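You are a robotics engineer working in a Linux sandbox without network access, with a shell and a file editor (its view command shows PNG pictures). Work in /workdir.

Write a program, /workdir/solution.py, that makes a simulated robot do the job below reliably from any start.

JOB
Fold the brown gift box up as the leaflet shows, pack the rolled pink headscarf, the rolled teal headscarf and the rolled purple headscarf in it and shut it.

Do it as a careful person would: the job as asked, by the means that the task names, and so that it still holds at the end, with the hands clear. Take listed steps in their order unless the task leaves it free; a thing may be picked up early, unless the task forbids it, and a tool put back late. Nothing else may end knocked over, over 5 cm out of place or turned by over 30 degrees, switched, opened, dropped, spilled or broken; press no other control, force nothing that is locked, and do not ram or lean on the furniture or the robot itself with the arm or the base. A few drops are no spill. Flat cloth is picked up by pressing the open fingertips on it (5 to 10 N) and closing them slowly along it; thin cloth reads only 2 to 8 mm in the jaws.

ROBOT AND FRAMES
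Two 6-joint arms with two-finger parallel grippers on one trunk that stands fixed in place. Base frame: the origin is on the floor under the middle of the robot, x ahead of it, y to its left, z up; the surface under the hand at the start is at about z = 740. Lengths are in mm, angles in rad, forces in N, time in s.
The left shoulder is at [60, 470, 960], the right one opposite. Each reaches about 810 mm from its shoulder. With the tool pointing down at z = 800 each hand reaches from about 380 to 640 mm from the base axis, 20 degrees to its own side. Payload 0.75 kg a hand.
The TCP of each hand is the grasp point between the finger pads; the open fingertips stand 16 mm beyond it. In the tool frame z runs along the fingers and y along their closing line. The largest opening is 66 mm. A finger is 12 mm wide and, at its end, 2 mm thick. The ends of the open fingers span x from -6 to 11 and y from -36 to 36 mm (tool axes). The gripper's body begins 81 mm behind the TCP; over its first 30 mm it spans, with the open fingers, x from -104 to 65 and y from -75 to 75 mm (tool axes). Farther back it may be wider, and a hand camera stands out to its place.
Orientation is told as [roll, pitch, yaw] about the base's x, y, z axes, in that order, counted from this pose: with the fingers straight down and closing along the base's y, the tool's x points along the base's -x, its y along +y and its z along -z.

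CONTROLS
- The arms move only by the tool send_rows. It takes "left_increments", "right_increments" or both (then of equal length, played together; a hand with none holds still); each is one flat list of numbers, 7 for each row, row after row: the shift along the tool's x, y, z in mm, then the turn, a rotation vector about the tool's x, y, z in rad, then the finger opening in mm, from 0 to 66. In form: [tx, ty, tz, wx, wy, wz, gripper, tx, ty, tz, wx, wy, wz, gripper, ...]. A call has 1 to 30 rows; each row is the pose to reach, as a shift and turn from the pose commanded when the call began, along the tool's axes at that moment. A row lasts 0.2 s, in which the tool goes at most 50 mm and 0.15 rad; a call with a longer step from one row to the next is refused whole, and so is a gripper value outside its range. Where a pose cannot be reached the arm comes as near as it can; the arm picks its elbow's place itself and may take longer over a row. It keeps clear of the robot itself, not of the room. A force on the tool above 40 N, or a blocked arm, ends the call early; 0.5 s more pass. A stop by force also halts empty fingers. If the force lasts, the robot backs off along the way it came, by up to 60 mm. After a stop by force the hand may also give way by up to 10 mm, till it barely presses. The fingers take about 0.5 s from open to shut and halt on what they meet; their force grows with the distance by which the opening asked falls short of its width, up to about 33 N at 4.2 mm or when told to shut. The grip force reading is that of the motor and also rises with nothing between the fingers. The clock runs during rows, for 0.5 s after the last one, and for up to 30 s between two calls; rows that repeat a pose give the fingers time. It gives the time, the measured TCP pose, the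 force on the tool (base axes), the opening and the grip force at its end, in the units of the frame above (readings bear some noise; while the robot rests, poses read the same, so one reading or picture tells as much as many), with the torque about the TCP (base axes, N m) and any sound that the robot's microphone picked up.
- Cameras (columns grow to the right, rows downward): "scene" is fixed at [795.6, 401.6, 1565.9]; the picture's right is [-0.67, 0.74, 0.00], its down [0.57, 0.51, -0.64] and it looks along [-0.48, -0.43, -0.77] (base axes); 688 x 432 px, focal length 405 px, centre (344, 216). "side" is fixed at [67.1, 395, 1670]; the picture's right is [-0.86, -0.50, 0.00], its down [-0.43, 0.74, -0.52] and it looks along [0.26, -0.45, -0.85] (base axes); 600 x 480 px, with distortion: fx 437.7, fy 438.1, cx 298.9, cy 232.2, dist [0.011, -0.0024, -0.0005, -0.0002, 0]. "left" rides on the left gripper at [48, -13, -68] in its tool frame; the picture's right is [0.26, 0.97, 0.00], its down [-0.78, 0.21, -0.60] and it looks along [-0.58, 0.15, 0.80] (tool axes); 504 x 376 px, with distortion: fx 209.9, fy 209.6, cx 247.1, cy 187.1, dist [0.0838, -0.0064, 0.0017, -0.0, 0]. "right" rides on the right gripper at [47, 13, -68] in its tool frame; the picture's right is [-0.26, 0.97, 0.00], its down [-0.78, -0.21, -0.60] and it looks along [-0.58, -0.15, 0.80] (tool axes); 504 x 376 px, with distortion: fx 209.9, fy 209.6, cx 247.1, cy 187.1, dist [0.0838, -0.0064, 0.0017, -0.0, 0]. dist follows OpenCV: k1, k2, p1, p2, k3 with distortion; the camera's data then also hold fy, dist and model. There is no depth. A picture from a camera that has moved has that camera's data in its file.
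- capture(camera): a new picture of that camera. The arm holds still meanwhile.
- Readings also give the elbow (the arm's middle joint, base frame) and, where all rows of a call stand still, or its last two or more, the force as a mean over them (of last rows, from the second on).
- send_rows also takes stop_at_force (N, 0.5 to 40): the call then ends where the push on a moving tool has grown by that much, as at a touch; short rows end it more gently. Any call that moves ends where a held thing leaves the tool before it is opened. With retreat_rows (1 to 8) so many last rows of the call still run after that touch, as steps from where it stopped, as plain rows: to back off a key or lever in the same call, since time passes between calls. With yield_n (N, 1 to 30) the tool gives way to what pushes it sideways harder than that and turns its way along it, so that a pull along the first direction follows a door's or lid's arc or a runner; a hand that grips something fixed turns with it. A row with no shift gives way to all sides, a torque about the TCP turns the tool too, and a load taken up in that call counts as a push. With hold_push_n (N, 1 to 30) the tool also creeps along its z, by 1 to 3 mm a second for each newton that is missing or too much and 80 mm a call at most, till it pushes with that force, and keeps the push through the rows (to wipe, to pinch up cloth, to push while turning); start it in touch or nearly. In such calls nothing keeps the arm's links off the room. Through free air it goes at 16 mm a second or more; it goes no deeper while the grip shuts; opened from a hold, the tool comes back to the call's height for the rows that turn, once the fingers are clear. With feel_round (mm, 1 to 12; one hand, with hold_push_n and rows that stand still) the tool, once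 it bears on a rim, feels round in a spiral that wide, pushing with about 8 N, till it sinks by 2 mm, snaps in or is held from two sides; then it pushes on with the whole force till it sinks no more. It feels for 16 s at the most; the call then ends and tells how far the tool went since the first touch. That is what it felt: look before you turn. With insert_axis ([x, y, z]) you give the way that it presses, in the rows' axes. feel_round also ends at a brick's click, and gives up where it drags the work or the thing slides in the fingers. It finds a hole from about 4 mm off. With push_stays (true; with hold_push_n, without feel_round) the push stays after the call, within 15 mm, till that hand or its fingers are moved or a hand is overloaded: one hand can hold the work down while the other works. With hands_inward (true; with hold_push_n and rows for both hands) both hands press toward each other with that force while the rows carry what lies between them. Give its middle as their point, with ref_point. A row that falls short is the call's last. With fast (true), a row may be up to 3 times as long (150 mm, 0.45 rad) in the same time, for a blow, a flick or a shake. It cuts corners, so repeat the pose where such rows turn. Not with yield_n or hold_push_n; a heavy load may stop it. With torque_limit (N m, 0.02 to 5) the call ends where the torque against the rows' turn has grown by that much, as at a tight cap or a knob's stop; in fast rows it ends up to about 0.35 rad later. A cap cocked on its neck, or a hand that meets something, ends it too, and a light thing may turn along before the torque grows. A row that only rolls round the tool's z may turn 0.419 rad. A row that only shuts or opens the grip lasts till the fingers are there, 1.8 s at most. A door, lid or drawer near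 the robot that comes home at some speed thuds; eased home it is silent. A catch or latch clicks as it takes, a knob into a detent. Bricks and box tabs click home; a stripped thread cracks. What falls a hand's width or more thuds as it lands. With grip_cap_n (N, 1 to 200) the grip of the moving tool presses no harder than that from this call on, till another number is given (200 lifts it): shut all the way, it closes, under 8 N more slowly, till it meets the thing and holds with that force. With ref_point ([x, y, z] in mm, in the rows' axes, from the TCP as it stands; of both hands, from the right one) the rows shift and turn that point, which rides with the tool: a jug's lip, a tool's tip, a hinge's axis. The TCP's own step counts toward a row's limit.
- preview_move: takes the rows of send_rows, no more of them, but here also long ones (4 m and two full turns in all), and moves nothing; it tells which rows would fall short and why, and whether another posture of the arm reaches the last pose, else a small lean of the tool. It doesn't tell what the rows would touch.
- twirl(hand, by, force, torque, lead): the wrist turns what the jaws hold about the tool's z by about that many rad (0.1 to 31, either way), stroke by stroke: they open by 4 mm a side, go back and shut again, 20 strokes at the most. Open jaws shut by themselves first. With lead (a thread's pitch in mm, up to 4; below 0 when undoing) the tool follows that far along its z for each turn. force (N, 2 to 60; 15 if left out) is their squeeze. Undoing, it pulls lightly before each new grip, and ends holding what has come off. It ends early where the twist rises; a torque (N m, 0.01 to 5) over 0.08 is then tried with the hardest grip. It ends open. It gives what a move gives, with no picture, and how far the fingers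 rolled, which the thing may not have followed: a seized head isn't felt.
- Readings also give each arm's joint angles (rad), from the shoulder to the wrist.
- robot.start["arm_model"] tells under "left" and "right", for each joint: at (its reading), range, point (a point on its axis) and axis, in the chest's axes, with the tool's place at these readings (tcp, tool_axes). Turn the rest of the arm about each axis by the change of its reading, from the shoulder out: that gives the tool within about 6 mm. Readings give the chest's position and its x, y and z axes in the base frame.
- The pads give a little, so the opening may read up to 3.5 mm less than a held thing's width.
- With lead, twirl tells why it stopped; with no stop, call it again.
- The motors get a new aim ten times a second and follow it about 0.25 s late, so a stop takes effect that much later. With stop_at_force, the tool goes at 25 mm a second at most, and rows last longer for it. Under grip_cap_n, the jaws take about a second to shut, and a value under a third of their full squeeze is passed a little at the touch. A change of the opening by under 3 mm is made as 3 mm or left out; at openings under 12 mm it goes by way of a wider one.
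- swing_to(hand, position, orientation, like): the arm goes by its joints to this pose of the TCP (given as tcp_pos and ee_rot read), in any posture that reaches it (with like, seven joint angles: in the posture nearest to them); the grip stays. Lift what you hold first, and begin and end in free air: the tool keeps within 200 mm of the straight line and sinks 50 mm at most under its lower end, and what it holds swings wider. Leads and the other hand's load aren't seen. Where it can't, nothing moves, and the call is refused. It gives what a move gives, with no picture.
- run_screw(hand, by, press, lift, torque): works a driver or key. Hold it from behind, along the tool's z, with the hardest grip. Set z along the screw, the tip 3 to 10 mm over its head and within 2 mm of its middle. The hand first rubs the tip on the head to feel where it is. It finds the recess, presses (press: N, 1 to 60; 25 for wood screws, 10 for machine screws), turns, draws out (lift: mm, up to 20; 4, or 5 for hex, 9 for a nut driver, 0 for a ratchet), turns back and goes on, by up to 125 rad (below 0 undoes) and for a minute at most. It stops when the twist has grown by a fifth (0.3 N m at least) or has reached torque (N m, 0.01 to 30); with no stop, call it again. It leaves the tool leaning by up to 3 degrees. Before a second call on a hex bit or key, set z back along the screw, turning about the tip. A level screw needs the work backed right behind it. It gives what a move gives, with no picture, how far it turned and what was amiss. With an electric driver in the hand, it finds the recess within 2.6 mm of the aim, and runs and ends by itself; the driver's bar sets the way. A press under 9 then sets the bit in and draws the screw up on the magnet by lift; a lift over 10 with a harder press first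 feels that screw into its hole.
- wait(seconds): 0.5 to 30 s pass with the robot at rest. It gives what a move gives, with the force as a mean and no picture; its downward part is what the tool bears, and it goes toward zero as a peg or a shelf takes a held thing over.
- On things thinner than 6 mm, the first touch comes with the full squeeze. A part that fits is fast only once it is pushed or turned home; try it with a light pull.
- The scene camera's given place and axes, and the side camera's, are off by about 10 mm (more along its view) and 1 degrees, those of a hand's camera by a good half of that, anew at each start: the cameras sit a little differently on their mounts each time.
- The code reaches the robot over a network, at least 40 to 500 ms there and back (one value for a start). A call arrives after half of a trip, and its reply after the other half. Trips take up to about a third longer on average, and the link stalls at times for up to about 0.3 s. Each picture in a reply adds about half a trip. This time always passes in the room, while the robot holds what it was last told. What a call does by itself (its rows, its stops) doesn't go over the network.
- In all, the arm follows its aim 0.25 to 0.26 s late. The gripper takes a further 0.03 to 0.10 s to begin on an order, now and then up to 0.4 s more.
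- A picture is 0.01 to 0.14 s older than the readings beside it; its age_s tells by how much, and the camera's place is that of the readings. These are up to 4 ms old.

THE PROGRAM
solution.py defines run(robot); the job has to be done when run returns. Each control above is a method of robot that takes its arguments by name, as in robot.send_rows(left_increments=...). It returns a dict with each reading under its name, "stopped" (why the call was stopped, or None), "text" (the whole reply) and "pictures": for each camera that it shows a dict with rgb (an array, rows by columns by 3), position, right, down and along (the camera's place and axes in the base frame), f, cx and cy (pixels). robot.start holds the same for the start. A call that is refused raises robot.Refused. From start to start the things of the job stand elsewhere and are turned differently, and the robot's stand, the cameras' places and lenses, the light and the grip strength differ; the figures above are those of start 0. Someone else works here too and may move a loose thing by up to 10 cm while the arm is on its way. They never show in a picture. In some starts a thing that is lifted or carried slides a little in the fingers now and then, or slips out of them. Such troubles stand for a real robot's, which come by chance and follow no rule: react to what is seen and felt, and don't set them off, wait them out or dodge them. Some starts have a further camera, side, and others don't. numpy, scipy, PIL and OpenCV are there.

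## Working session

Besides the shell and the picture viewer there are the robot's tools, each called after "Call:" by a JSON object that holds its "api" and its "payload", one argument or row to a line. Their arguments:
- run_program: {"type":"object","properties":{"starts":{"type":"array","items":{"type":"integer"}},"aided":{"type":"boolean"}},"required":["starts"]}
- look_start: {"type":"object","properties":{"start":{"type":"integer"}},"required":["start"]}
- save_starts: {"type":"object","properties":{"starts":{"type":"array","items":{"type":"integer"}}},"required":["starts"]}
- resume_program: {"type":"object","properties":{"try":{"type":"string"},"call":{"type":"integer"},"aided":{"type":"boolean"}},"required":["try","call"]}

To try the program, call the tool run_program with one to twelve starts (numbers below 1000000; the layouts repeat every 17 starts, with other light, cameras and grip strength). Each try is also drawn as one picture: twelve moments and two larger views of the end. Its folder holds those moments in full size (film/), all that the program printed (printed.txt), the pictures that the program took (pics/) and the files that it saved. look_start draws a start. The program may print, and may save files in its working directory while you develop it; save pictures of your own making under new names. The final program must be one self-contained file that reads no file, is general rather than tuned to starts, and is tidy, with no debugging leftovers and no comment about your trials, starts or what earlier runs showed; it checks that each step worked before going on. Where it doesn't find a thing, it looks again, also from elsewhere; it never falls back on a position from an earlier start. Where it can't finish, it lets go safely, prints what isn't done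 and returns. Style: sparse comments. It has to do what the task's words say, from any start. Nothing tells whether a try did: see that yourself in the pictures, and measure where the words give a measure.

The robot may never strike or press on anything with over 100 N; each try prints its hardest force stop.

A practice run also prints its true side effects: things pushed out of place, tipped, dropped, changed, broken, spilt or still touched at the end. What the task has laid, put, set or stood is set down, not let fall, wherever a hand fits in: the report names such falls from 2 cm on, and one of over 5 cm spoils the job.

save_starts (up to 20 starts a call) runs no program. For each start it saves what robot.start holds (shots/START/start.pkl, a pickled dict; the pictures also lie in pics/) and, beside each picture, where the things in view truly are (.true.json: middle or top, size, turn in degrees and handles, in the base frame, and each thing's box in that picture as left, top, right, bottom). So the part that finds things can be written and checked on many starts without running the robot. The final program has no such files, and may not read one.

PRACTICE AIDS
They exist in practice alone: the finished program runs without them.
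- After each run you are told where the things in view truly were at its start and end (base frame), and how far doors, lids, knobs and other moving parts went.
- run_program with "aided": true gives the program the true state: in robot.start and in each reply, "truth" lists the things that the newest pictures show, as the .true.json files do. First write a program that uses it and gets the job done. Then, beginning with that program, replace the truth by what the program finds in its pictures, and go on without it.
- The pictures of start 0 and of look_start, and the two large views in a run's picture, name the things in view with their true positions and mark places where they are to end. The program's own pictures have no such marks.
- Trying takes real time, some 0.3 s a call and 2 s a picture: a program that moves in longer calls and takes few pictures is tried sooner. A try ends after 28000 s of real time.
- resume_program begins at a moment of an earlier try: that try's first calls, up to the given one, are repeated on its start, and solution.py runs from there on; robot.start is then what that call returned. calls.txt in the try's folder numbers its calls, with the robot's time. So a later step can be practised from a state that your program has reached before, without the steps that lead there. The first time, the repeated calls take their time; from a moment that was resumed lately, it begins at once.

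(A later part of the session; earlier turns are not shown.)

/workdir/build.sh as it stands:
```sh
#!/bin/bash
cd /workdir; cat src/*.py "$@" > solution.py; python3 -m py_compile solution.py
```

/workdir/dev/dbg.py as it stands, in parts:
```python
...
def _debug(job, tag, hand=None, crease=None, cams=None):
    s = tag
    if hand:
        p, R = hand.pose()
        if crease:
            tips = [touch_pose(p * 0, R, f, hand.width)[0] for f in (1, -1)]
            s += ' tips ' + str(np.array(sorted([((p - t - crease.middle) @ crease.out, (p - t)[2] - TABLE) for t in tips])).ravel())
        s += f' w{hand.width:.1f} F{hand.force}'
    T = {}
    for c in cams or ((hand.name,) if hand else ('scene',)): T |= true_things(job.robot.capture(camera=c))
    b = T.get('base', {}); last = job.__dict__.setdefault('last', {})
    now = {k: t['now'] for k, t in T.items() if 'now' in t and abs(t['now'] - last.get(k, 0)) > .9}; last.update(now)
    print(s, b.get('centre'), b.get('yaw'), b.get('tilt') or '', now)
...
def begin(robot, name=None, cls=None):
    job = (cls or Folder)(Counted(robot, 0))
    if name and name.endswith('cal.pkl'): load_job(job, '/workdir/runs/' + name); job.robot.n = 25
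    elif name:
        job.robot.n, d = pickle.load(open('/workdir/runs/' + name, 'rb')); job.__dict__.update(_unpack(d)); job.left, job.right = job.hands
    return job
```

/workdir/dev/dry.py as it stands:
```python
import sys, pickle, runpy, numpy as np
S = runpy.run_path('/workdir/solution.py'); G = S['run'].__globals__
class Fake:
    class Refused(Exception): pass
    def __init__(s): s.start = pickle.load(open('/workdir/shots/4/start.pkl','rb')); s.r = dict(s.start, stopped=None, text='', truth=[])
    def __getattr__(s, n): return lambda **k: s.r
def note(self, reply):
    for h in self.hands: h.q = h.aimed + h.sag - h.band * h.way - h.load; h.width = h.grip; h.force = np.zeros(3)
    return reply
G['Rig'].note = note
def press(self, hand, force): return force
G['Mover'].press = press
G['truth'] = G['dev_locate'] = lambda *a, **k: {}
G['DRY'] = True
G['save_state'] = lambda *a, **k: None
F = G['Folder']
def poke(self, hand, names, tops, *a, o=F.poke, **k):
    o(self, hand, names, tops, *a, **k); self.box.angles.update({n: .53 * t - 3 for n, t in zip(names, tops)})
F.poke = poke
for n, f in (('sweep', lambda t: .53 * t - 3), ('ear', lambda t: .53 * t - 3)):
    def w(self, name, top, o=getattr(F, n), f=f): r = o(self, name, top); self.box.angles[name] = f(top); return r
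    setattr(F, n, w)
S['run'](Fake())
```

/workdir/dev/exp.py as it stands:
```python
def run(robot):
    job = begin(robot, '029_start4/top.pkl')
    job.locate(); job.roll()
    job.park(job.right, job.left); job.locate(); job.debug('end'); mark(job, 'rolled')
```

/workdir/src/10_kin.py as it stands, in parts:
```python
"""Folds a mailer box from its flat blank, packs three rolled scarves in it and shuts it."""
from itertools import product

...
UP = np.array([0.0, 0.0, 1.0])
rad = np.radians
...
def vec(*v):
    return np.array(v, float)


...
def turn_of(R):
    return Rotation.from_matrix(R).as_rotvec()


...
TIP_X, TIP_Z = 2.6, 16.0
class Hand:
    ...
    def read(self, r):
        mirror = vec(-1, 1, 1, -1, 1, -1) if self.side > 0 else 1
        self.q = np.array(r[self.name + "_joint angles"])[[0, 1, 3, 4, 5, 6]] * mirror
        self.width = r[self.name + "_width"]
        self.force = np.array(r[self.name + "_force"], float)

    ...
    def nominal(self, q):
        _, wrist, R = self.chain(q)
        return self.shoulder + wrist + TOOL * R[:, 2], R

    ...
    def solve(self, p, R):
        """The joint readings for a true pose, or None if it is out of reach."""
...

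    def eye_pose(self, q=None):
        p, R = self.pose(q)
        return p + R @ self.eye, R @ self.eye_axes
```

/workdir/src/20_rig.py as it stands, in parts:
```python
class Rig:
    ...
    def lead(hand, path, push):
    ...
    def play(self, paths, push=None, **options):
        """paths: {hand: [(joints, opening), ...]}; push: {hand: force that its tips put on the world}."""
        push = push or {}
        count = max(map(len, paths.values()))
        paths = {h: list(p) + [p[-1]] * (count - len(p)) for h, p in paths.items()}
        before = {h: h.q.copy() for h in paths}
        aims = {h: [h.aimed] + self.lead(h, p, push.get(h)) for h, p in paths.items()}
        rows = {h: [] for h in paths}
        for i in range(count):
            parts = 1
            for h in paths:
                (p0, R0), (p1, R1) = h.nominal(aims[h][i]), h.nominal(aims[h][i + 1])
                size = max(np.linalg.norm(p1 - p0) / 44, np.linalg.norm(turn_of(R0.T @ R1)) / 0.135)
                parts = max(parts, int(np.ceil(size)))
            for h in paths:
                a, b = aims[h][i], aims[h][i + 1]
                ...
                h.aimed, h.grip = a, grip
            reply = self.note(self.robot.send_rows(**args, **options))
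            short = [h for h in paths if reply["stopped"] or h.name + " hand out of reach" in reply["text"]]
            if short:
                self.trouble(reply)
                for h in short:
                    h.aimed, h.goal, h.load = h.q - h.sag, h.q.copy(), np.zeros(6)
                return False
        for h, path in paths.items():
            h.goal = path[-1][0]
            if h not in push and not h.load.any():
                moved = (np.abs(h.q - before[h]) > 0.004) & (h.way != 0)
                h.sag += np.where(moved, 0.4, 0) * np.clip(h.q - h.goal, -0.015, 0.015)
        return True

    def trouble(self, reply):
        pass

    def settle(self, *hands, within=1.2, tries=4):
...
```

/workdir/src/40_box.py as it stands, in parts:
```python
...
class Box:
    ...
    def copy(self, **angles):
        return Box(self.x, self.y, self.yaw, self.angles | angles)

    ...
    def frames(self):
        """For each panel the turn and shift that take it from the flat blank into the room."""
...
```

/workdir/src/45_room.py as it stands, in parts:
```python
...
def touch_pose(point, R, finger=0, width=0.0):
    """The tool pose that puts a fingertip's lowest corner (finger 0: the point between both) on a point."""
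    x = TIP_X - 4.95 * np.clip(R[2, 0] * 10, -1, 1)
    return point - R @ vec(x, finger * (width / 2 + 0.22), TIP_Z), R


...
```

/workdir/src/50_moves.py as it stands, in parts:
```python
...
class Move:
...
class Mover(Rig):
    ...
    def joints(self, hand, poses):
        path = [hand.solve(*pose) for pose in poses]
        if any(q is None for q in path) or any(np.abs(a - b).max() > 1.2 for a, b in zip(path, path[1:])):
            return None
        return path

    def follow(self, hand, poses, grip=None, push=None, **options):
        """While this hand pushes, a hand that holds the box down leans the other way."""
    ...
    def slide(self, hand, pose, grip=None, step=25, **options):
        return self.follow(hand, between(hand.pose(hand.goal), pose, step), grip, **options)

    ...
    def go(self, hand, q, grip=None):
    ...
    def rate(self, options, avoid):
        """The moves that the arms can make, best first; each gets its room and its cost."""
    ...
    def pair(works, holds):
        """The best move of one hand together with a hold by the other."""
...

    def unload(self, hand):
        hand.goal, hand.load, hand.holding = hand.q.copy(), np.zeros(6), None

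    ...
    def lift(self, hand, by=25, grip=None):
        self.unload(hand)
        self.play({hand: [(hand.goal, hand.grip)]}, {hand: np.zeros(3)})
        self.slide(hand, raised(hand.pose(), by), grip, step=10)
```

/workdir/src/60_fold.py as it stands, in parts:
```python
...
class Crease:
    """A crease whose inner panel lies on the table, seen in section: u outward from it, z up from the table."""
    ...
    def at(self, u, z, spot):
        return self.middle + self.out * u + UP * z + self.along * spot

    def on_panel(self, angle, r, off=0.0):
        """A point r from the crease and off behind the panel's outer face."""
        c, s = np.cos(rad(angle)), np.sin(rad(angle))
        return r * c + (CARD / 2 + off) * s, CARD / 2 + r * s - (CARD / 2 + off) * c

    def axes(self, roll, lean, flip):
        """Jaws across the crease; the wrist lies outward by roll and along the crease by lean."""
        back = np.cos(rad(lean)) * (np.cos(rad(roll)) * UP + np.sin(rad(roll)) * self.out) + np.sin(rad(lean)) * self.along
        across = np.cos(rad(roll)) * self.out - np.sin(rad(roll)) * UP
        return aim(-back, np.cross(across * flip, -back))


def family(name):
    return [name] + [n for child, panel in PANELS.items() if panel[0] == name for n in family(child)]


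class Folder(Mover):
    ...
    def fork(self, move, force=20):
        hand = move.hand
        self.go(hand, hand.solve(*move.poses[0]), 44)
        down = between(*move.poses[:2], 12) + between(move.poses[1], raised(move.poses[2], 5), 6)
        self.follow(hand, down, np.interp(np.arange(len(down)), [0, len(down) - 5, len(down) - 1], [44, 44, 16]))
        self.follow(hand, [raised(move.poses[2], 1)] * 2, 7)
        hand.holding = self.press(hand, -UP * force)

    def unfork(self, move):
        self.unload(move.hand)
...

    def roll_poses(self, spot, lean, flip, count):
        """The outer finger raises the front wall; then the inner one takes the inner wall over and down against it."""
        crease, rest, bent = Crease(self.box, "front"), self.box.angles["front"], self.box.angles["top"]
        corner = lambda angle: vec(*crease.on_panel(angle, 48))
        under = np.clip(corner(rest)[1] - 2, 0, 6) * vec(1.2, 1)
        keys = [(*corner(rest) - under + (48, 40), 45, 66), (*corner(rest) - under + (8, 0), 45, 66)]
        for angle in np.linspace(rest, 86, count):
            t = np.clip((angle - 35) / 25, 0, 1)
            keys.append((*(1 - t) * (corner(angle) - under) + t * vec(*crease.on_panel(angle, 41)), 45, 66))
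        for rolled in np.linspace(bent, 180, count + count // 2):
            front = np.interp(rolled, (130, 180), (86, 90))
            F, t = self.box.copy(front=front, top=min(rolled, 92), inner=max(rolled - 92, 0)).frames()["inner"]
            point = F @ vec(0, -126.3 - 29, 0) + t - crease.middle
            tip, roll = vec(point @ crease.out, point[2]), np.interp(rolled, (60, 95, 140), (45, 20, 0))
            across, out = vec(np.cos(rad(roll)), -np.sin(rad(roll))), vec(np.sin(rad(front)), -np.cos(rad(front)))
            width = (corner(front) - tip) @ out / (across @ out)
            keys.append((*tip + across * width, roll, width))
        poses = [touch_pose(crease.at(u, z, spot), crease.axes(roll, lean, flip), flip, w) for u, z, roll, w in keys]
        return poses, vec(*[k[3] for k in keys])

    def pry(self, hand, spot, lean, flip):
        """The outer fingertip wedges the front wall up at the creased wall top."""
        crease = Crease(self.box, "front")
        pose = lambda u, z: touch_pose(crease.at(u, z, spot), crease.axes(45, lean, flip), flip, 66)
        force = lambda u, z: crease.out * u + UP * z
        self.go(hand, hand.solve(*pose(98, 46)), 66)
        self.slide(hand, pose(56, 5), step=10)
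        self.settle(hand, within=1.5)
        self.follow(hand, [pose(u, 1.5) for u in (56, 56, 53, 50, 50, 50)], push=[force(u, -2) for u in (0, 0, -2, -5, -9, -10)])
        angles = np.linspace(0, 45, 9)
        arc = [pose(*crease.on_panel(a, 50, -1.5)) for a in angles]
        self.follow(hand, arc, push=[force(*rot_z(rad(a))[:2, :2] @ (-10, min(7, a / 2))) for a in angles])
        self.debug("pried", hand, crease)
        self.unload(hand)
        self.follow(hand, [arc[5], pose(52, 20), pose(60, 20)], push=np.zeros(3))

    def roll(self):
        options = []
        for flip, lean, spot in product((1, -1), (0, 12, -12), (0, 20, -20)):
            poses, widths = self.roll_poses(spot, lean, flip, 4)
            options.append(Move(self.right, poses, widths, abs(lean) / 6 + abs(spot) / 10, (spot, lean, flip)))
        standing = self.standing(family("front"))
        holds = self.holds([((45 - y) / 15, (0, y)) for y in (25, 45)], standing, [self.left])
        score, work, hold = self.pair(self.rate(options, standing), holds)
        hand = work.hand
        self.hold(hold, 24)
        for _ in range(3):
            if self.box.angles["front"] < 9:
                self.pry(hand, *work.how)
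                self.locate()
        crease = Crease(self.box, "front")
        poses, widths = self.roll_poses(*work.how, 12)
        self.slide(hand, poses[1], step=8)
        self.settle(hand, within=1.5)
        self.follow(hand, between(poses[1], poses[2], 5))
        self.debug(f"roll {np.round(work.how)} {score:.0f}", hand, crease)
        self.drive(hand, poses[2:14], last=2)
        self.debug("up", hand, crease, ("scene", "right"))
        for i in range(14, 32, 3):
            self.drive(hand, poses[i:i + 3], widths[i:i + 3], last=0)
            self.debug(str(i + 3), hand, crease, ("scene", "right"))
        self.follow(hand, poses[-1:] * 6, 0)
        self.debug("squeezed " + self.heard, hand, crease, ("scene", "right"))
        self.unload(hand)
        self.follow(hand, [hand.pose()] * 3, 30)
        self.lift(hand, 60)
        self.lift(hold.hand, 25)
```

```bash
cd /workdir
python3 - <<'E'
s=open('src/60_fold.py').read()
i=s.index('    def roll_poses('); j=s.index('    def pry(')
s=s[:i]+'''    def raise_poses(self, spot, lean, flip, count):
        """The outer finger slides in under the front wall and stands it up."""
        crease, rest = Crease(self.box, "front"), self.box.angles["front"]
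        start = vec(*crease.on_panel(rest, 26, 3))
        start[1] = max(start[1], 4)
        tips = [start + (55, 38), start + (14, 1), start] + [crease.on_panel(a, 25) for a in np.linspace(rest + 5, 87, count)]
        return [touch_pose(crease.at(*tip, spot), crease.axes(56, lean, flip), flip, 66) for tip in tips]

    def roll_poses(self, spot, lean, flip, angles):
        """With the outer tip on the front wall, the inner one takes the inner wall over and down."""
        crease, poses, widths = Crease(self.box, "front"), [], []
        for rolled in angles:
            front = np.interp(rolled, (110, 160), (87, 90))
            F, t = self.box.copy(front=front, top=min(rolled, 90), inner=max(rolled - 90, 0)).frames()["inner"]
            point = F @ vec(0, -126.3 - 26, 0) + t - crease.middle
            tip = vec(*crease.on_panel(front, 25))
            u, z = tip - (point @ crease.out, point[2])
            widths.append(np.hypot(u, z))
            roll = np.clip(np.degrees(np.arctan2(-z, u)), 0, 58)
            poses.append(touch_pose(crease.at(*tip, spot), crease.axes(roll, lean, flip), flip, widths[-1]))
        return poses, widths

'''+s[j:]
i=s.index('    def roll(self)')
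s=s[:i]+'''    def roll(self):
        options = []
        for flip, lean, spot in product((1, -1), (0, 12, -12), (0, 20, -20)):
            poses, widths = self.roll_poses(spot, lean, flip, (60, 100, 140, 180))
            poses = self.raise_poses(spot, lean, flip, 2) + poses
            options.append(Move(self.right, poses, [66] * 5 + widths, abs(lean) / 6 + abs(spot) / 10, (spot, lean, flip)))
        standing = self.standing(family("front"))
        holds = self.holds([((45 - y) / 15, (0, y)) for y in (25, 45)], standing, [self.left])
        score, work, hold = self.pair(self.rate(options, standing), holds)
        hand = work.hand
        self.hold(hold, 26)
        for _ in range(3):
            if self.box.angles["front"] < 15:
                self.pry(hand, *work.how)
                self.locate()
        crease = Crease(self.box, "front")
        poses = self.raise_poses(*work.how, 9)
        if np.linalg.norm(hand.pose()[0] - poses[1][0]) > 60:
            self.go(hand, hand.solve(*poses[0]), 66)
        self.slide(hand, poses[1], step=8)
        self.settle(hand, within=1.5)
        self.slide(hand, poses[2], step=5)
        self.debug(f"roll {np.round(work.how)} {score:.0f}", hand, crease)
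        self.creep(hand, poses[3:])
        self.debug("up", hand, crease, ("scene", "right"))
        for angles in ((50, 56, 62, 68), (74, 80, 86, 92), (80, 70, 60), (70, 78, 86, 92), (98, 105, 112), (120, 130, 140), (150, 160, 170, 180)):
            ok = self.creep(hand, *self.roll_poses(*work.how, angles))
            self.debug(f"{angles[-1]} {ok}", hand, crease, ("scene", "right"))
        self.follow(hand, [hand.pose(hand.goal)] * 6, 0)
        self.debug("squeezed " + self.heard, hand, crease, ("scene", "right"))
        self.unload(hand)
        self.follow(hand, [hand.pose()] * 3, 30)
        self.lift(hand, 60)
        self.lift(hold.hand, 25)
'''
open('src/60_fold.py','w').write(s)
s=open('src/50_moves.py').read()
s=s.replace('''    def unload(self, hand):''','''    def creep(self, hand, poses, grip=None, limit=30):
        """Like drive, but pose by pose, and a hand that holds the box down leans against the push."""
        other = self.other(hand)
        for pose, width in zip(poses, np.broadcast_to(hand.grip if grip is None else grip, len(poses))):
            for _ in range(3):
                paths, push = {hand: [(self.joints(hand, [pose])[0], width)]}, {}
                if other.holding is not None:
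                    paths[other], push[other] = [(other.goal, other.grip)], other.holding + hand.force * (0.6, 0.6, 0)
                if not self.play(paths, push) or np.linalg.norm(hand.force) > limit:
                    return False
                miss, lag = self.miss(hand), hand.goal - hand.q
                hand.load = hand.load + 0.7 * lag * np.clip(miss - 1.5, 0, 10) / miss
                if miss < 4:
                    break
        return True

    def unload(self, hand):''')
open('src/50_moves.py','w').write(s)
E
./build.sh dev/dbg.py dev/exp.py; python3 dev/dry.py 2>&1 | tail -15
```

```text
pried tips [-37.8  87.5   8.4  39.8] w66.0 F[0. 0. 0.] None None  {}
pried tips [-37.8  87.5   8.4  39.8] w66.0 F[0. 0. 0.] None None  {}
pried tips [-37.8  87.5   8.4  39.8] w66.0 F[0. 0. 0.] None None  {}
roll [ 0  0 -1] 11 tips [-11.2  59.1  26.    4. ] w66.0 F[0. 0. 0.] None None  {}
up tips [-34.3  81.5   2.8  26.4] w66.0 F[0. 0. 0.] None None  {}
68 True tips [-26.8  65.    2.8  26.4] w48.3 F[0. 0. 0.] None None  {}
92 True tips [-30.6  52.    2.8  26.4] w41.7 F[0. 0. 0.] None None  {}
60 True tips [-24.4  68.9   2.8  26.4] w50.1 F[0. 0. 0.] None None  {}
92 True tips [-30.6  52.    2.8  26.4] w41.7 F[0. 0. 0.] None None  {}
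112 True tips [-29.8  42.9   2.8  26.4] w36.1 F[0. 0. 0.] None None  {}
140 True tips [-24.5  31.1   2.   26.5] w26.5 F[0. 0. 0.] None None  {}
180 True tips [-9.2 26.5  1.5 26.5] w10.2 F[0. 0. 0.] None None  {}
squeezed  tips [-4.1 26.5 -3.6 26.5] w0.0 F[0. 0. 0.] None None  {}
end None None  {}
MARK rolled 460
```

Call:
{"api": "resume_program", "payload": {
  "try": "029_start4",
  "call": 374,
  "aided": true
}}

```text
start 4: the program ran to its end; ended at 580 s after 119 calls; force stops 1, the hardest at 44 N; side effects: scarf box front is still touched; scarf box roll is still touched; scarf box inner is still touched; scarf box left dust is still touched; picture: runs/032_start4/film.png
truly, at the start (base frame, mm): brown gift box middle [401.0, -42.0, 741.0], turned 0.0 degrees; rolled pink headscarf middle [529.0, 325.0, 752.0], turned 117.0 degrees; brown gift box inside top [401.0, -40.0, 743.0], turned 0.0 degrees; rolled teal headscarf middle [333.0, -296.0, 752.0], turned -114.0 degrees; rolled purple headscarf middle [509.0, -291.0, 752.0], turned -111.0 degrees; brown gift box left back ear middle [280.0, 53.0, 741.0], turned to 0.0 degrees (shut 90.0, open 0.0); brown gift box left lid wing middle [290.0, 147.0, 741.0], turned to 0.0 degrees (shut 90.0, open 0.0); brown gift box inner wall middle [401.0, -192.0, 741.0], turned to -0.0 degrees (shut 90.0, open 0.0); brown gift box wall top middle [401.0, -165.0, 741.0], turned to -0.0 degrees (shut 90.0, open 0.0); brown gift box left side middle [280.0, -42.0, 741.0], turned to 0.0 degrees (shut 90.0, open 0.0); brown gift box front wall middle [401.0, -137.0, 741.0], turned to -0.0 degrees (shut 90.0, open 0.0); brown gift box back wall middle [401.0, 54.0, 741.0], turned to -0.0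 degrees (shut 90.0, open 0.0); brown gift box left front ear middle [281.0, -139.0, 741.0], turned to -0.0 degrees (shut 90.0, open 0.0); brown gift box lid middle [400.0, 145.0, 741.0], turned to -0.0 degrees (shut 90.0, open 0.0); brown gift box lid flap middle [400.0, 231.0, 741.0], turned to 0.0 degrees (shut 90.0, open 0.0); brown gift box right front ear middle [522.0, -139.0, 741.0], turned to -0.0 degrees (shut 90.0, open 0.0)
truly, at the end (base frame, mm): brown gift box middle [290.0, -301.0, 906.0], turned -3.0 degrees; rolled pink headscarf middle [529.0, 325.0, 752.0], turned 117.0 degrees; brown gift box inside top [290.0, -299.0, 906.0], turned -3.0 degrees; rolled teal headscarf middle [333.0, -296.0, 752.0], turned -114.0 degrees; rolled purple headscarf middle [509.0, -291.0, 752.0], turned -111.0 degrees; brown gift box inner wall middle [279.0, -366.0, 994.0], turned to 78.2 degrees (shut 90.0, open 0.0); brown gift box wall top middle [279.0, -389.0, 986.0], turned to 35.3 degrees (shut 90.0, open 0.0); brown gift box front wall middle [281.0, -376.0, 963.0], turned to 23.4 degrees (shut 90.0, open 0.0); brown gift box right front ear middle [351.0, -354.0, 972.0], turned to 77.1 degrees (shut 90.0, open 0.0); brown gift box right side middle [386.0, -293.0, 935.0], turned to 87.0 degrees (shut 90.0, open 0.0); brown gift box left side middle [190.0, -283.0, 917.0], turned to 83.1 degrees (shut 90.0, open 0.0); brown gift box right back ear middle [366.0, -230.0, 896.0], turned to 81.6 degrees (shut 90.0, open 0.0); brown gift box left back ear middle [223.0, -223.0, 885.0], turned to 83.6 degrees (shut 90.0, open 0.0); brown gift box back wall middle [299.0, -220.0, 856.0], turned to 0.5 degrees (shut 90.0, open 0.0); brown gift box lid middle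 [307.0, -142.0, 810.0], turned to 0.7 degrees (shut 90.0, open 0.0); brown gift box right lid wing middle [416.0, -145.0, 818.0], turned to 0.1 degrees (shut 90.0, open 0.0)
truly, parts that move: brown gift box left back ear turns from 90 (shut) to 0 (open) degrees: 0 at the start, 0 to 84 on the way, 83.6 at the end; brown gift box left lid wing turns from 90 (shut) to 0 (open) degrees: 0 at the start, 0 to 0.1 on the way, 0.1 at the end; brown gift box inner wall turns from 90 (shut) to 0 (open) degrees: -0 at the start, -0 to 87.2 on the way, 78.2 at the end; brown gift box wall top turns from 90 (shut) to 0 (open) degrees: -0 at the start, -0 to 99.9 on the way, 35.3 at the end; brown gift box left side turns from 90 (shut) to 0 (open) degrees: 0 at the start, 0 to 91.6 on the way, 83.1 at the end; brown gift box front wall turns from 90 (shut) to 0 (open) degrees: -0 at the start, -0 to 73.4 on the way, 23.4 at the end; brown gift box back wall turns from 90 (shut) to 0 (open) degrees: -0 at the start, -0 to 13.3 on the way, 0.5 at the end; brown gift box left front ear turns from 90 (shut) to 0 (open) degrees: -0 at the start, -0 to 118.7 on the way, 118.7 at the end
pried tips [-25.6  83.7  21.2  36.5] w66.1 F[ 3.8 -3.9 -4.7] [379.0, -9.0, 742.0] 5.0  {'front': 59.5, 'front ear+': 80.2, 'side-': 75.2}
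roll [ 0  0 -1] 11 tips [-12.3  63.3  25.1   8.3] w66.1 F[-2.6 -1.9  2. ] [379.0, -10.0, 741.0] 5.0  {'front': 26.7, 'front ear+': 76.2}
up tips [-30.5  79.7   7.   24.8] w66.1 F[ -6.1 -15.9  -1.7] [380.0, -10.0, 741.0] 6.0  {'top': 55.9, 'front': 73.4, 'front ear+': 84.8}
68 True tips [-30.3  70.3   5.5  22.7] w59.1 F[  2.2 -17.5   0.2] [380.0, -1.0, 741.0] 5.0  {'inner': 3.1, 'top': 78.6, 'front': 56.5, 'front ear+': 79.0}
92 True tips [-38.8  57.6   4.4  23.5] w54.6 F[ 6.6 -9.5 -1.9] [379.0, -2.0, 742.0] 5.0  {'inner': 6.0, 'top': 88.4, 'front': 60.1, 'front ear+': 88.7, 'side-': 77.8, 'side+': 79.2}
60 True tips [-25.9  69.3   6.3  20.9] w57.7 F[  2.7 -17.8   0.4] [379.0, -1.0, 742.0] 5.0  {'inner': 4.7, 'top': 79.5, 'front': 50.7, 'front ear+': 79.2, 'side-': 78.7}
92 True tips [-36.2  54.9   5.2  23.1] w51.8 F[ 5.5 -7.2 -1.2] [378.0, 0.0, 742.0] 4.0 1 {'inner': 6.9, 'top': 94.8, 'front': 53.2, 'front ear+': 87.6, 'side-': 80.7, 'side+': 81.7}
112 True tips [-40.7  47.9   4.6  24.7] w50.4 F[ 3.1 -0.9 -0.9] [378.0, -1.0, 742.0] 4.0 1 {'top': 99.9, 'front': 57.8, 'front ear+': 96.7, 'front ear-': 99.3, 'side-': 85.6, 'side+': 86.3}
140 True tips [-42.6  35.2   6.   26.3] w49.0 F[ 4.9 14.  -0.6] [378.0, -2.0, 742.0] 3.0  {'inner': 37.8, 'top': 77.7, 'front': 65.7, 'front ear+': 120.8, 'side-': 90.7, 'side+': 90.8}
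180 True tips [-34.8  30.   12.4  29.6] w46.8 F[-0.9 22.8 14.9] [378.0, -3.0, 741.0] 3.0  {'inner': 71.5, 'top': 49.5, 'front': 62.8, 'front ear+': 114.4, 'side+': 91.7}
squeezed  tips [-33.3  29.4  13.3  29.1] w46.2 F[-1.1 24.7 16.4] [378.0, -3.0, 741.0] 3.0  {'inner': 75.7, 'top': 45.6, 'front ear+': 113.4, 'back ear+': 81.5}
  TROUBLE ['stops so far: 2, the hardest at 44 N', 'stopped in row 7 (left hand): the force on the tool passed its limit at 44 N (the readings are from after the stop); the commanded pose is now the mea']
  TROUBLE ['stops so far: 3, the hardest at 44 N', 'stopped in row 11 (left hand): the arm was blocked (hand on the other arm); the commanded pose is now the measured one']
end [290.0, -301.0, 906.0] -3.0 32 {'inner': 78.2, 'top': 35.3, 'front': 23.4, 'front ear+': 77.1, 'side+': 87.0, 'side-': 83.1}
MARK rolled 493
```

```bash
cd /workdir
python3 - <<'E'
s=open('src/60_fold.py').read()
i=s.index('    def raise_poses('); j=s.index('    def pry(')
s=s[:i]+'''    def raise_poses(self, spot, lean, flip, count):
        """The outer finger slides in under the front wall and stands it up."""
        crease, rest = Crease(self.box, "front"), self.box.angles["front"]
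        start = vec(*crease.on_panel(rest, 38, 4))
        start[1] = max(start[1], 4)
        tips = [start + (50, 42), start + (12, 0), start] + [crease.on_panel(a, 37) for a in np.linspace(rest + 5, 89, count)]
        return [touch_pose(crease.at(*tip, spot), crease.axes(48, lean, flip), flip, 66) for tip in tips]

    def roll_poses(self, spot, lean, flip, angles):
        """With the outer finger on the front wall, the inner one takes the inner wall over and down."""
        crease, poses, widths = Crease(self.box, "front"), [], []
        for rolled in angles:
            F, t = self.box.copy(front=89, top=min(rolled, 90), inner=max(rolled - 90, 0)).frames()["inner"]
            point = F @ vec(0, -126.3 - 33, 0) + t - crease.middle
            tip = vec(point @ crease.out, point[2])
            u, z = crease.on_panel(89, 36) - tip
            roll = np.clip(np.degrees(np.arctan2(-z, u)), -8, 50)
            widths.append(u / np.cos(rad(roll)) + 0.06 * (roll < -7) * (50 - tip[1]))
            poses.append(touch_pose(crease.at(*tip, spot), crease.axes(roll, lean, flip), -flip, widths[-1]))
        return poses, widths

'''+s[j:]
s=s.replace('''((50, 56, 62, 68), (74, 80, 86, 92), (80, 70, 60), (70, 78, 86, 92), (98, 105, 112), (120, 130, 140), (150, 160, 170, 180))''','''((48, 54, 60, 66), (72, 78, 84, 90), (80, 70, 60), (70, 78, 86, 92), (98, 105, 112), (120, 128, 136), (144, 152, 160), (167, 174, 180))''')
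s=s.replace('''        self.follow(hand, [hand.pose()] * 3, 30)
        self.lift(hand, 60)''','''        self.follow(hand, [hand.pose()] * 3, 66)
        self.debug("opened", hand, crease, ("scene", "right"))
        self.lift(hand, 70)''')
open('src/60_fold.py','w').write(s)
s=open('src/50_moves.py').read()
s=s.replace('''        other = self.other(hand)
        for pose, width in zip(poses, np.broadcast_to(hand.grip if grip is None else grip, len(poses))):
            for _ in range(3):
                paths, push = {hand: [(self.joints(hand, [pose])[0], width)]}, {}
                if other.holding is not None:''','''        other = self.other(hand)
        for (p, R), width in zip(poses, np.broadcast_to(hand.grip if grip is None else grip, len(poses))):
            for _ in range(3):
                paths, push = {hand: [(self.joints(hand, [(p + other.drift(), R)])[0], width)]}, {}
                if other.holding is not None:''')
s=s.replace('''        hand.holding = self.press(hand, -UP * force)
        return hand.holding''','''        hand.holding = self.press(hand, -UP * force)
        hand.anchor = hand.tip()
        return hand.holding''')
open('src/50_moves.py','w').write(s)
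s=open('src/10_kin.py').read()
s=s.replace('''    def eye_pose(self''','''    def tip(self):
        p, R = self.pose()
        return p + R @ (TIP_X, 0, TIP_Z)

    def drift(self):
        """How far the box has dragged a hand that holds it down."""
        return np.zeros(3) if self.holding is None else (self.tip() - self.anchor) * (1, 1, 0)

    def eye_pose(self''')
s=s.replace('''        self.force = np''','''        self.squeeze = r[self.name + "_grip_force"]
        self.force = np''')
open('src/10_kin.py','w').write(s)
s=open('src/60_fold.py').read()
s=s.replace('''        hand.holding = self.press(hand, -UP * force)
''','''        hand.holding = self.press(hand, -UP * force)
        hand.anchor = hand.tip()
''')
s=s.replace('''                self.pry(hand, *work.how)
                self.locate()
''','''                self.pry(hand, *work.how)
                self.locate()
                hold.hand.anchor = hold.hand.tip()
''')
open('src/60_fold.py','w').write(s)
s=open('dev/dbg.py').read()
s=s.replace("""s += f' w{hand.width:.1f} F{hand.force}'""","""s += f' w{hand.width:.1f}/{hand.grip:.0f} g{hand.squeeze:.0f} F{hand.force}'
        o = job.other(hand)
        if o.holding is not None: s += f' d{o.drift()[:2]} H{o.force}'""")
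open('dev/dbg.py','w').write(s)
E
./build.sh dev/dbg.py dev/exp.py; python3 dev/dry.py 2>&1 | tail -15
```

```text
    S['run'](Fake())
    ~~~~~~~~^^^^^^^^
  File "/workdir/solution.py", line 1210, in run
    job.locate(); job.roll()
                  ~~~~~~~~^^
  File "/workdir/solution.py", line 1059, in roll
    self.pry(hand, *work.how)
    ~~~~~~~~^^^^^^^^^^^^^^^^^
  File "/workdir/solution.py", line 1042, in pry
    self.debug("pried", hand, crease)
    ~~~~~~~~~~^^^^^^^^^^^^^^^^^^^^^^^
  File "/workdir/solution.py", line 1157, in _debug
    s += f' w{hand.width:.1f}/{hand.grip:.0f} g{hand.squeeze:.0f} F{hand.force}'
                                                ^^^^^^^^^^^^
AttributeError: 'Hand' object has no attribute 'squeeze'
```

```bash
cd /workdir; sed -i "s/job.__dict__.update(_unpack(d)); job.left, job.right = job.hands/job.__dict__.update(_unpack(d)); job.left, job.right = job.hands; [h.read(robot.start) for h in job.hands if not DRY]; [setattr(h, 'squeeze', 0) for h in job.hands]/" dev/dbg.py; ./build.sh dev/dbg.py dev/exp.py; python3 dev/dry.py 2>&1 | tail -12
```

```text
66 True tips [-34.6  67.7   2.5  37.2] w47.6/48 g0 F[0. 0. 0.] d[0. 0.] H[0. 0. 0.] None None  {}
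90 True tips [-38.9  51.7   2.5  37.3] w43.5/43 g0 F[0. 0. 0.] d[0. 0.] H[0. 0. 0.] None None  {}
60 True tips [-32.5  71.3   2.4  37.2] w48.4/48 g0 F[0. 0. 0.] d[0. 0.] H[0. 0. 0.] None None  {}
92 True tips [-39.   50.5   2.5  37.3] w43.1/43 g0 F[0. 0. 0.] d[0. 0.] H[0. 0. 0.] None None  {}
112 True tips [-37.3  39.2   2.6  37.4] w39.5/39 g0 F[0. 0. 0.] d[0. 0.] H[0. 0. 0.] None None  {}
136 True tips [-30.4  27.3   3.9  32.2] w34.2/34 g0 F[0. 0. 0.] d[0. 0.] H[0. 0. 0.] None None  {}
160 True tips [-19.2  19.3   4.4  22.7] w23.4/23 g0 F[0. 0. 0.] d[0. 0.] H[0. 0. 0.] None None  {}
180 True tips [-8.  16.6  4.5 18.4] w12.3/12 g0 F[0. 0. 0.] d[0. 0.] H[0. 0. 0.] None None  {}
squeezed  tips [-2.  17.5 -1.5 17.6] w0.0/0 g0 F[0. 0. 0.] d[0. 0.] H[0. 0. 0.] None None  {}
opened tips [-34.6  12.9  31.2  22.2] w66.0/66 g0 F[0. 0. 0.] d[0. 0.] H[0. 0. 0.] None None  {}
end None None  {}
MARK rolled 466
```

Call:
{"api": "resume_program", "payload": {
  "try": "029_start4",
  "call": 374,
  "aided": true
}}

```text
start 4: the program ran to its end; ended at 560 s after 99 calls; force stops 1, the hardest at 40 N; side effects: none; picture: runs/033_start4/film.png
truly, at the start (base frame, mm): brown gift box middle [401.0, -42.0, 741.0], turned 0.0 degrees; rolled pink headscarf middle [529.0, 325.0, 752.0], turned 117.0 degrees; brown gift box inside top [401.0, -40.0, 743.0], turned 0.0 degrees; rolled teal headscarf middle [333.0, -296.0, 752.0], turned -114.0 degrees; rolled purple headscarf middle [509.0, -291.0, 752.0], turned -111.0 degrees; brown gift box left back ear middle [280.0, 53.0, 741.0], turned to 0.0 degrees (shut 90.0, open 0.0); brown gift box left lid wing middle [290.0, 147.0, 741.0], turned to 0.0 degrees (shut 90.0, open 0.0); brown gift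 box inner wall middle [401.0, -192.0, 741.0], turned to -0.0 degrees (shut 90.0, open 0.0); brown gift box wall top middle [401.0, -165.0, 741.0], turned to -0.0 degrees (shut 90.0, open 0.0); brown gift box left side middle [280.0, -42.0, 741.0], turned to 0.0 degrees (shut 90.0, open 0.0); brown gift box front wall middle [401.0, -137.0, 741.0], turned to -0.0 degrees (shut 90.0, open 0.0); brown gift box back wall middle [401.0, 54.0, 741.0], turned to -0.0 degrees (shut 90.0, open 0.0); brown gift box left front ear middle [281.0, -139.0, 741.0], turned to -0.0 degrees (shut 90.0, open 0.0); brown gift box lid middle [400.0, 145.0, 741.0], turned to -0.0 degrees (shut 90.0, open 0.0); brown gift box lid flap middle [400.0, 231.0, 741.0], turned to 0.0 degrees (shut 90.0, open 0.0); brown gift box right front ear middle [522.0, -139.0, 741.0], turned to -0.0 degrees (shut 90.0, open 0.0)
truly, at the end (base frame, mm): brown gift box middle [380.0, -11.0, 742.0], turned 6.0 degrees; rolled pink headscarf middle [529.0, 325.0, 752.0], turned 117.0 degrees; brown gift box inside top [380.0, -9.0, 743.0], turned 6.0 degrees; rolled teal headscarf middle [333.0, -296.0, 752.0], turned -114.0 degrees; rolled purple headscarf middle [509.0, -291.0, 752.0], turned -111.0 degrees; brown gift box lid flap middle [354.0, 260.0, 742.0], turned to 0.0 degrees (shut 90.0, open 0.0); brown gift box left lid wing middle [252.0, 167.0, 742.0], turned to 0.1 degrees (shut 90.0, open 0.0); brown gift box lid middle [362.0, 175.0, 741.0], turned to -0.0 degrees (shut 90.0, open 0.0); brown gift box wall top middle [390.0, -111.0, 782.0], turned to 60.6 degrees (shut 90.0, open 0.0); brown gift box inner wall middle [388.0, -90.0, 798.0], turned to 34.4 degrees (shut 90.0, open 0.0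); brown gift box right lid wing middle [471.0, 188.0, 742.0], turned to 0.1 degrees (shut 90.0, open 0.0); brown gift box left front ear middle [317.0, -90.0, 769.0], turned to 81.4 degrees (shut 90.0, open 0.0); brown gift box front wall middle [389.0, -97.0, 760.0], turned to 50.5 degrees (shut 90.0, open 0.0); brown gift box back wall middle [371.0, 85.0, 742.0], turned to -0.0 degrees (shut 90.0, open 0.0); brown gift box left back ear middle [301.0, 53.0, 769.0], turned to 83.9 degrees (shut 90.0, open 0.0); brown gift box right front ear middle [455.0, -74.0, 767.0], turned to 84.9 degrees (shut 90.0, open 0.0)
truly, parts that move: brown gift box left back ear turns from 90 (shut) to 0 (open) degrees: 0 at the start, 0 to 84 on the way, 83.9 at the end; brown gift box left lid wing turns from 90 (shut) to 0 (open) degrees: 0 at the start, 0 to 0.1 on the way, 0.1 at the end; brown gift box inner wall turns from 90 (shut) to 0 (open) degrees: -0 at the start, -0 to 65.9 on the way, 34.4 at the end; brown gift box wall top turns from 90 (shut) to 0 (open) degrees: -0 at the start, -0 to 98.8 on the way, 60.6 at the end; brown gift box left side turns from 90 (shut) to 0 (open) degrees: 0 at the start, 0 to 91 on the way, 82.8 at the end; brown gift box front wall turns from 90 (shut) to 0 (open) degrees: -0 at the start, -0 to 91.7 on the way, 50.5 at the end; brown gift box back wall turns from 90 (shut) to 0 (open) degrees: -0 at the start, -0 to 0.3 on the way, -0 at the end; brown gift box left front ear turns from 90 (shut) to 0 (open) degrees: -0 at the start, -0 to 95.3 on the way, 81.4 at the end
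ront ear+': 76.2}
up tips [-39.7  88.1   5.   38.8] w66.1/66 g0 F[-3.  -7.5 -0.8] d[1.4 0. ] H[ 0.1  6.3 19.9] [380.0, -11.0, 742.0] 6.0  {'top': 55.2, 'front': 83.9, 'front ear+': 93.9, 'front ear-': 95.3}
66 True tips [-34.   67.4   2.2  37.6] w46.5/48 g0 F[-0.4 -2.  -2.4] d[ 1.1 -0.9] H[-4.   3.8 21.7] [380.0, -10.0, 741.0] 6.0  {'top': 66.4, 'inner': 2.5, 'front': 87.1, 'front ear+': 100.4, 'side-': 79.3, 'side+': 80.7}
90 True tips [-38.9  51.    2.5  36.7] w43.4/43 g0 F[-2.2 -4.1  4.8] d[ 1.2 -1.1] H[-1.4  1.4 21.3] [380.0, -11.0, 741.0] 6.0  {'top': 86.5, 'inner': 5.6, 'front': 89.0, 'side-': 88.7, 'side+': 88.6}
60 True tips [-30.3  70.3   3.7  37.6] w46.8/48 g1 F[-1.1 -1.2  0.3] d[ 1.1 -0.3] H[-3.4  1.8 22. ] [380.0, -11.0, 741.0] 6.0  {'top': 62.8, 'inner': 1.7, 'front': 85.5, 'front ear+': 89.2, 'side-': 85.9}
92 True tips [-40.6  52.7   1.4  39. ] w43.7/43 g0 F[-0.6 -3.   2. ] d[ 1.5 -0.6] H[-0.6  5.6 24. ] [380.0, -11.0, 741.0] 6.0  {'top': 84.5, 'inner': 4.5, 'front': 90.3, 'side-': 88.3}
112 True tips [-38.3  41.5   2.7  39.5] w40.6/39 g0 F[-1.3 -2.8  4.1] d[ 1.5 -0.5] H[-2.6  3.4 23.1] [380.0, -11.0, 741.0] 6.0  {'top': 96.9, 'inner': 9.1, 'side-': 90.9, 'side+': 90.0}
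136 True tips [-31.3  28.5   3.2  33.3] w34.4/34 g1 F[3.5 4.  6.2] d[ 2.1 -1.1] H[-1.4 -2.8 20.2] [380.0, -11.0, 741.0] 6.0  {'top': 98.7, 'inner': 33.0}
  TROUBLE ['stops so far: 1', 'stopped in row 1 (right hand): the held thing left the tool; the commanded pose is now the measured one']
160 False tips [-20.5  20.5   2.1  23.6] w22.4/23 g23 F[ 0.5 -0.3  2. ] d[ 1.3 -0.8] H[-0.6  2.2  4.7] [380.0, -11.0, 741.0] 6.0  {'inner': 60.9, 'top': 96.1}
  TROUBLE ['stops so far: 2, the hardest at 40 N', 'stopped in row 2 (left hand): the force on the tool passed its limit at 40 N (the readings are from after the stop); the commanded pose is now the mea']
180 False tips [-20.6  20.3   2.1  23.3] w22.4/20 g14 F[0.6 0.  1.5] d[ 1.3 -0.6] H[-1.3  2.6  6. ] [380.0, -11.0, 741.0] 6.0  {'side-': 90.0}
squeezed  tips [-20.5  20.3   1.4  23.2] w21.6/0 g24 F[-0.2 -1.3  1.3] d[ 1.5 -0.7] H[-0.3  1.7  3.1] [380.0, -11.0, 742.0] 6.0  {'inner': 65.9, 'top': 92.4}
opened tips [-43.   17.4  23.   25.9] w66.1/66 g0 F[-1.2 -0.5  0.4] d[ 1.5 -0.9] H[0.3 1.3 1.8] [380.0, -11.0, 742.0] 6.0  {'inner': 34.4, 'front': 63.3, 'top': 60.7, 'front ear+': 86.9, 'front ear-': 84.8, 'side+': 87.6, 'side-': 83.4}
end [380.0, -11.0, 742.0] 6.0  {'front ear-': 81.4, 'front': 50.5, 'front ear+': 84.9}
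MARK rolled 473
```

```bash
cd /workdir
python3 - <<'E'
s=open('src/20_rig.py').read()
i=s.index('        rows = {h: [] for h in paths}'); j=s.index('        for h, path in paths.items():\n            h.goal')
s=s[:i]+'''        if not self.stream({h: list(zip(aims[h], [grip for _, grip in paths[h]])) for h in paths}, options):
            return False
'''+s[j:]
s=s.replace("aims = {h: [h.aimed] + self.lead(h, p, push.get(h)) for h, p in paths.items()}","aims = {h: self.lead(h, p, push.get(h)) for h, p in paths.items()}")
s=s.replace('''    def trouble(self, reply):''','''    def stream(self, aims, options, first=44):
        """Sends aims as rows of legal length, and goes on where a call ended because a grip lost touch."""
        rows = {h: [(h.aimed, h.grip)] for h in aims}
        for i, targets in enumerate(zip(*aims.values())):
            parts = 1
            for h, (b, _) in zip(aims, targets):
                (p0, R0), (p1, R1) = h.nominal(rows[h][-1][0]), h.nominal(b)
                size = max(np.linalg.norm(p1 - p0) / (44 if i else first), np.linalg.norm(turn_of(R0.T @ R1)) / 0.135)
                parts = max(parts, int(np.ceil(size)))
            for h, (b, grip) in zip(aims, targets):
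                a = rows[h][-1][0]
                rows[h] += [(a + (b - a) * (k + 1) / parts, grip) for k in range(parts)]
        for i in range(1, len(rows[h]), 30):
            args = {}
            for h in rows:
                p0, R0 = h.nominal(h.aimed)
                flat = []
                for a, grip in rows[h][i:i + 30]:
                    p, R = h.nominal(a)
                    flat += [*(R0.T @ (p - p0)), *turn_of(R0.T @ R), np.clip(grip, 0, 66)]
                args[h.name + "_increments"] = [float(x) for x in flat]
                h.aimed, h.grip = a, grip
            reply = self.note(self.robot.send_rows(**args, **options))
            short = [h for h in rows if reply["stopped"] or h.name + " hand out of reach" in reply["text"]]
            for h in short:
                h.aimed = h.q - h.sag
            if short:
                self.trouble(reply)
                if lost := re.search(r"stopped in row (\\d+).*left the tool", reply["text"]):
                    return self.stream({h: rows[h][i + int(lost[1]) - 1:] for h in rows}, options, first=9)
                for h in short:
                    h.goal, h.load = h.q.copy(), np.zeros(6)
                return False
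        return True

    def trouble(self, reply):''')
open('src/20_rig.py','w').write(s)
s=open('src/10_kin.py').read()
s=s.replace('from itertools import product','import re\nfrom itertools import product')
open('src/10_kin.py','w').write(s)
s=open('src/60_fold.py').read()
s=s.replace('''(120, 128, 136), (144, 152, 160), (167, 174, 180))''','''(120, 128, 136), (143, 150))''')
s=s.replace('''        self.follow(hand, [hand.pose(hand.goal)] * 6, 0)
        self.debug("squeezed " + self.heard, hand, crease, ("scene", "right"))
''','''        spot, lean, flip = work.how
        pose = lambda u, z, roll, w: touch_pose(crease.at(u, z, spot), crease.axes(roll, lean, flip), -flip, w)
        for u, z, roll, w, grip in ((-25, 17, -10, 30, 30), (-26, 12, -12, 33, 33), (-26, 7, -14, 35, 35), (-20, 6, -14, 29, 0), (-14, 7, -10, 21, 0), (-8, 8, -6, 12, 0), (0, 9, -3, 10, 0), (8, 10, 0, 10, 0)):
            if grip:
                self.creep(hand, [pose(u, z, roll, w)] * 2, grip)
            else:
                self.follow(hand, [pose(u, z, roll, w)] * 4, grip, push=crease.out * 0.01)
            self.debug(f"{u} {z} " + self.heard, hand, crease, ("scene", "right"))
''')
open('src/60_fold.py','w').write(s)
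E
./build.sh dev/dbg.py dev/exp.py; python3 dev/dry.py 2>&1 | tail -12
```

```text
150 True tips [-24.2  22.1   4.2  26.1] w28.3/28 g0 F[0. 0. 0.] d[0. 0.] H[0. 0. 0.] None None  {}
-25 17  tips [-25.   17.    5.   22.3] w30.0/30 g0 F[0. 0. 0.] d[0. 0.] H[0. 0. 0.] None None  {}
-26 12  tips [-26.   12.    6.7  19. ] w33.0/33 g0 F[0. 0. 0.] d[0. 0.] H[0. 0. 0.] None None  {}
-26 7  tips [-26.    7.    8.4  15.6] w35.0/35 g0 F[0. 0. 0.] d[0. 0.] H[0. 0. 0.] None None  {}
-20 6  tips [-5.9  9.5 -5.5  9.6] w0.0/0 g0 F[0. 0. 0.] d[0. 0.] H[0. 0. 0.] None None  {}
-14 7  tips [-3.6  8.8 -3.2  8.9] w0.0/0 g0 F[0. 0. 0.] d[0. 0.] H[0. 0. 0.] None None  {}
-8 8  tips [-2.   8.6 -1.6  8.7] w0.0/0 g0 F[0. 0. 0.] d[0. 0.] H[0. 0. 0.] None None  {}
0 9  tips [5.  9.3 5.5 9.3] w0.0/0 g0 F[0. 0. 0.] d[0. 0.] H[0. 0. 0.] None None  {}
8 10  tips [13.  10.  13.5 10. ] w0.0/0 g0 F[0. 0. 0.] d[0. 0.] H[0. 0. 0.] None None  {}
opened tips [-20.   10.   46.5  10. ] w66.0/66 g0 F[0. 0. 0.] d[0. 0.] H[0. 0. 0.] None None  {}
end None None  {}
MARK rolled 484
```

```bash
cd /workdir; python3 - <<'E'
s=open('src/60_fold.py').read()
i=s.index('        for u, z, roll, w, grip in'); j=s.index('            self.debug(f"{u} {z} "')
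s=s[:i]+'''        for u, z, roll, w, grip, pull in ((-23, 17, -10, 28, 27, 0), (-25, 11, -12, 32, 30, 0), (-26, 5, -14, 35, 32, 0), (-22, 5, -14, 31, 0, 0.1), (-20, 5, -12, 28, 0, 8), (-16, 6, -8, 22, 0, 15), (-10, 7, -3, 12, 0, 18), (-8, 7, -3, 10, 0, 0.1)):
            if grip:
                self.creep(hand, [pose(u, z, roll, w)] * 2, grip)
            else:
                hand.load = hand.load * 0
                self.follow(hand, [pose(u, z, roll, w)] * 4, grip, push=crease.out * pull)
'''+s[j:]
open('src/60_fold.py','w').write(s)
E
./build.sh dev/dbg.py dev/exp.py; python3 dev/dry.py 2>&1 | tail -3
```

```text
opened tips [-35.7   5.5  30.7   9. ] w66.0/66 g0 F[0. 0. 0.] d[0.1 0.1] H[0. 0. 0.] None None  {}
end None None  {}
MARK rolled 484
```

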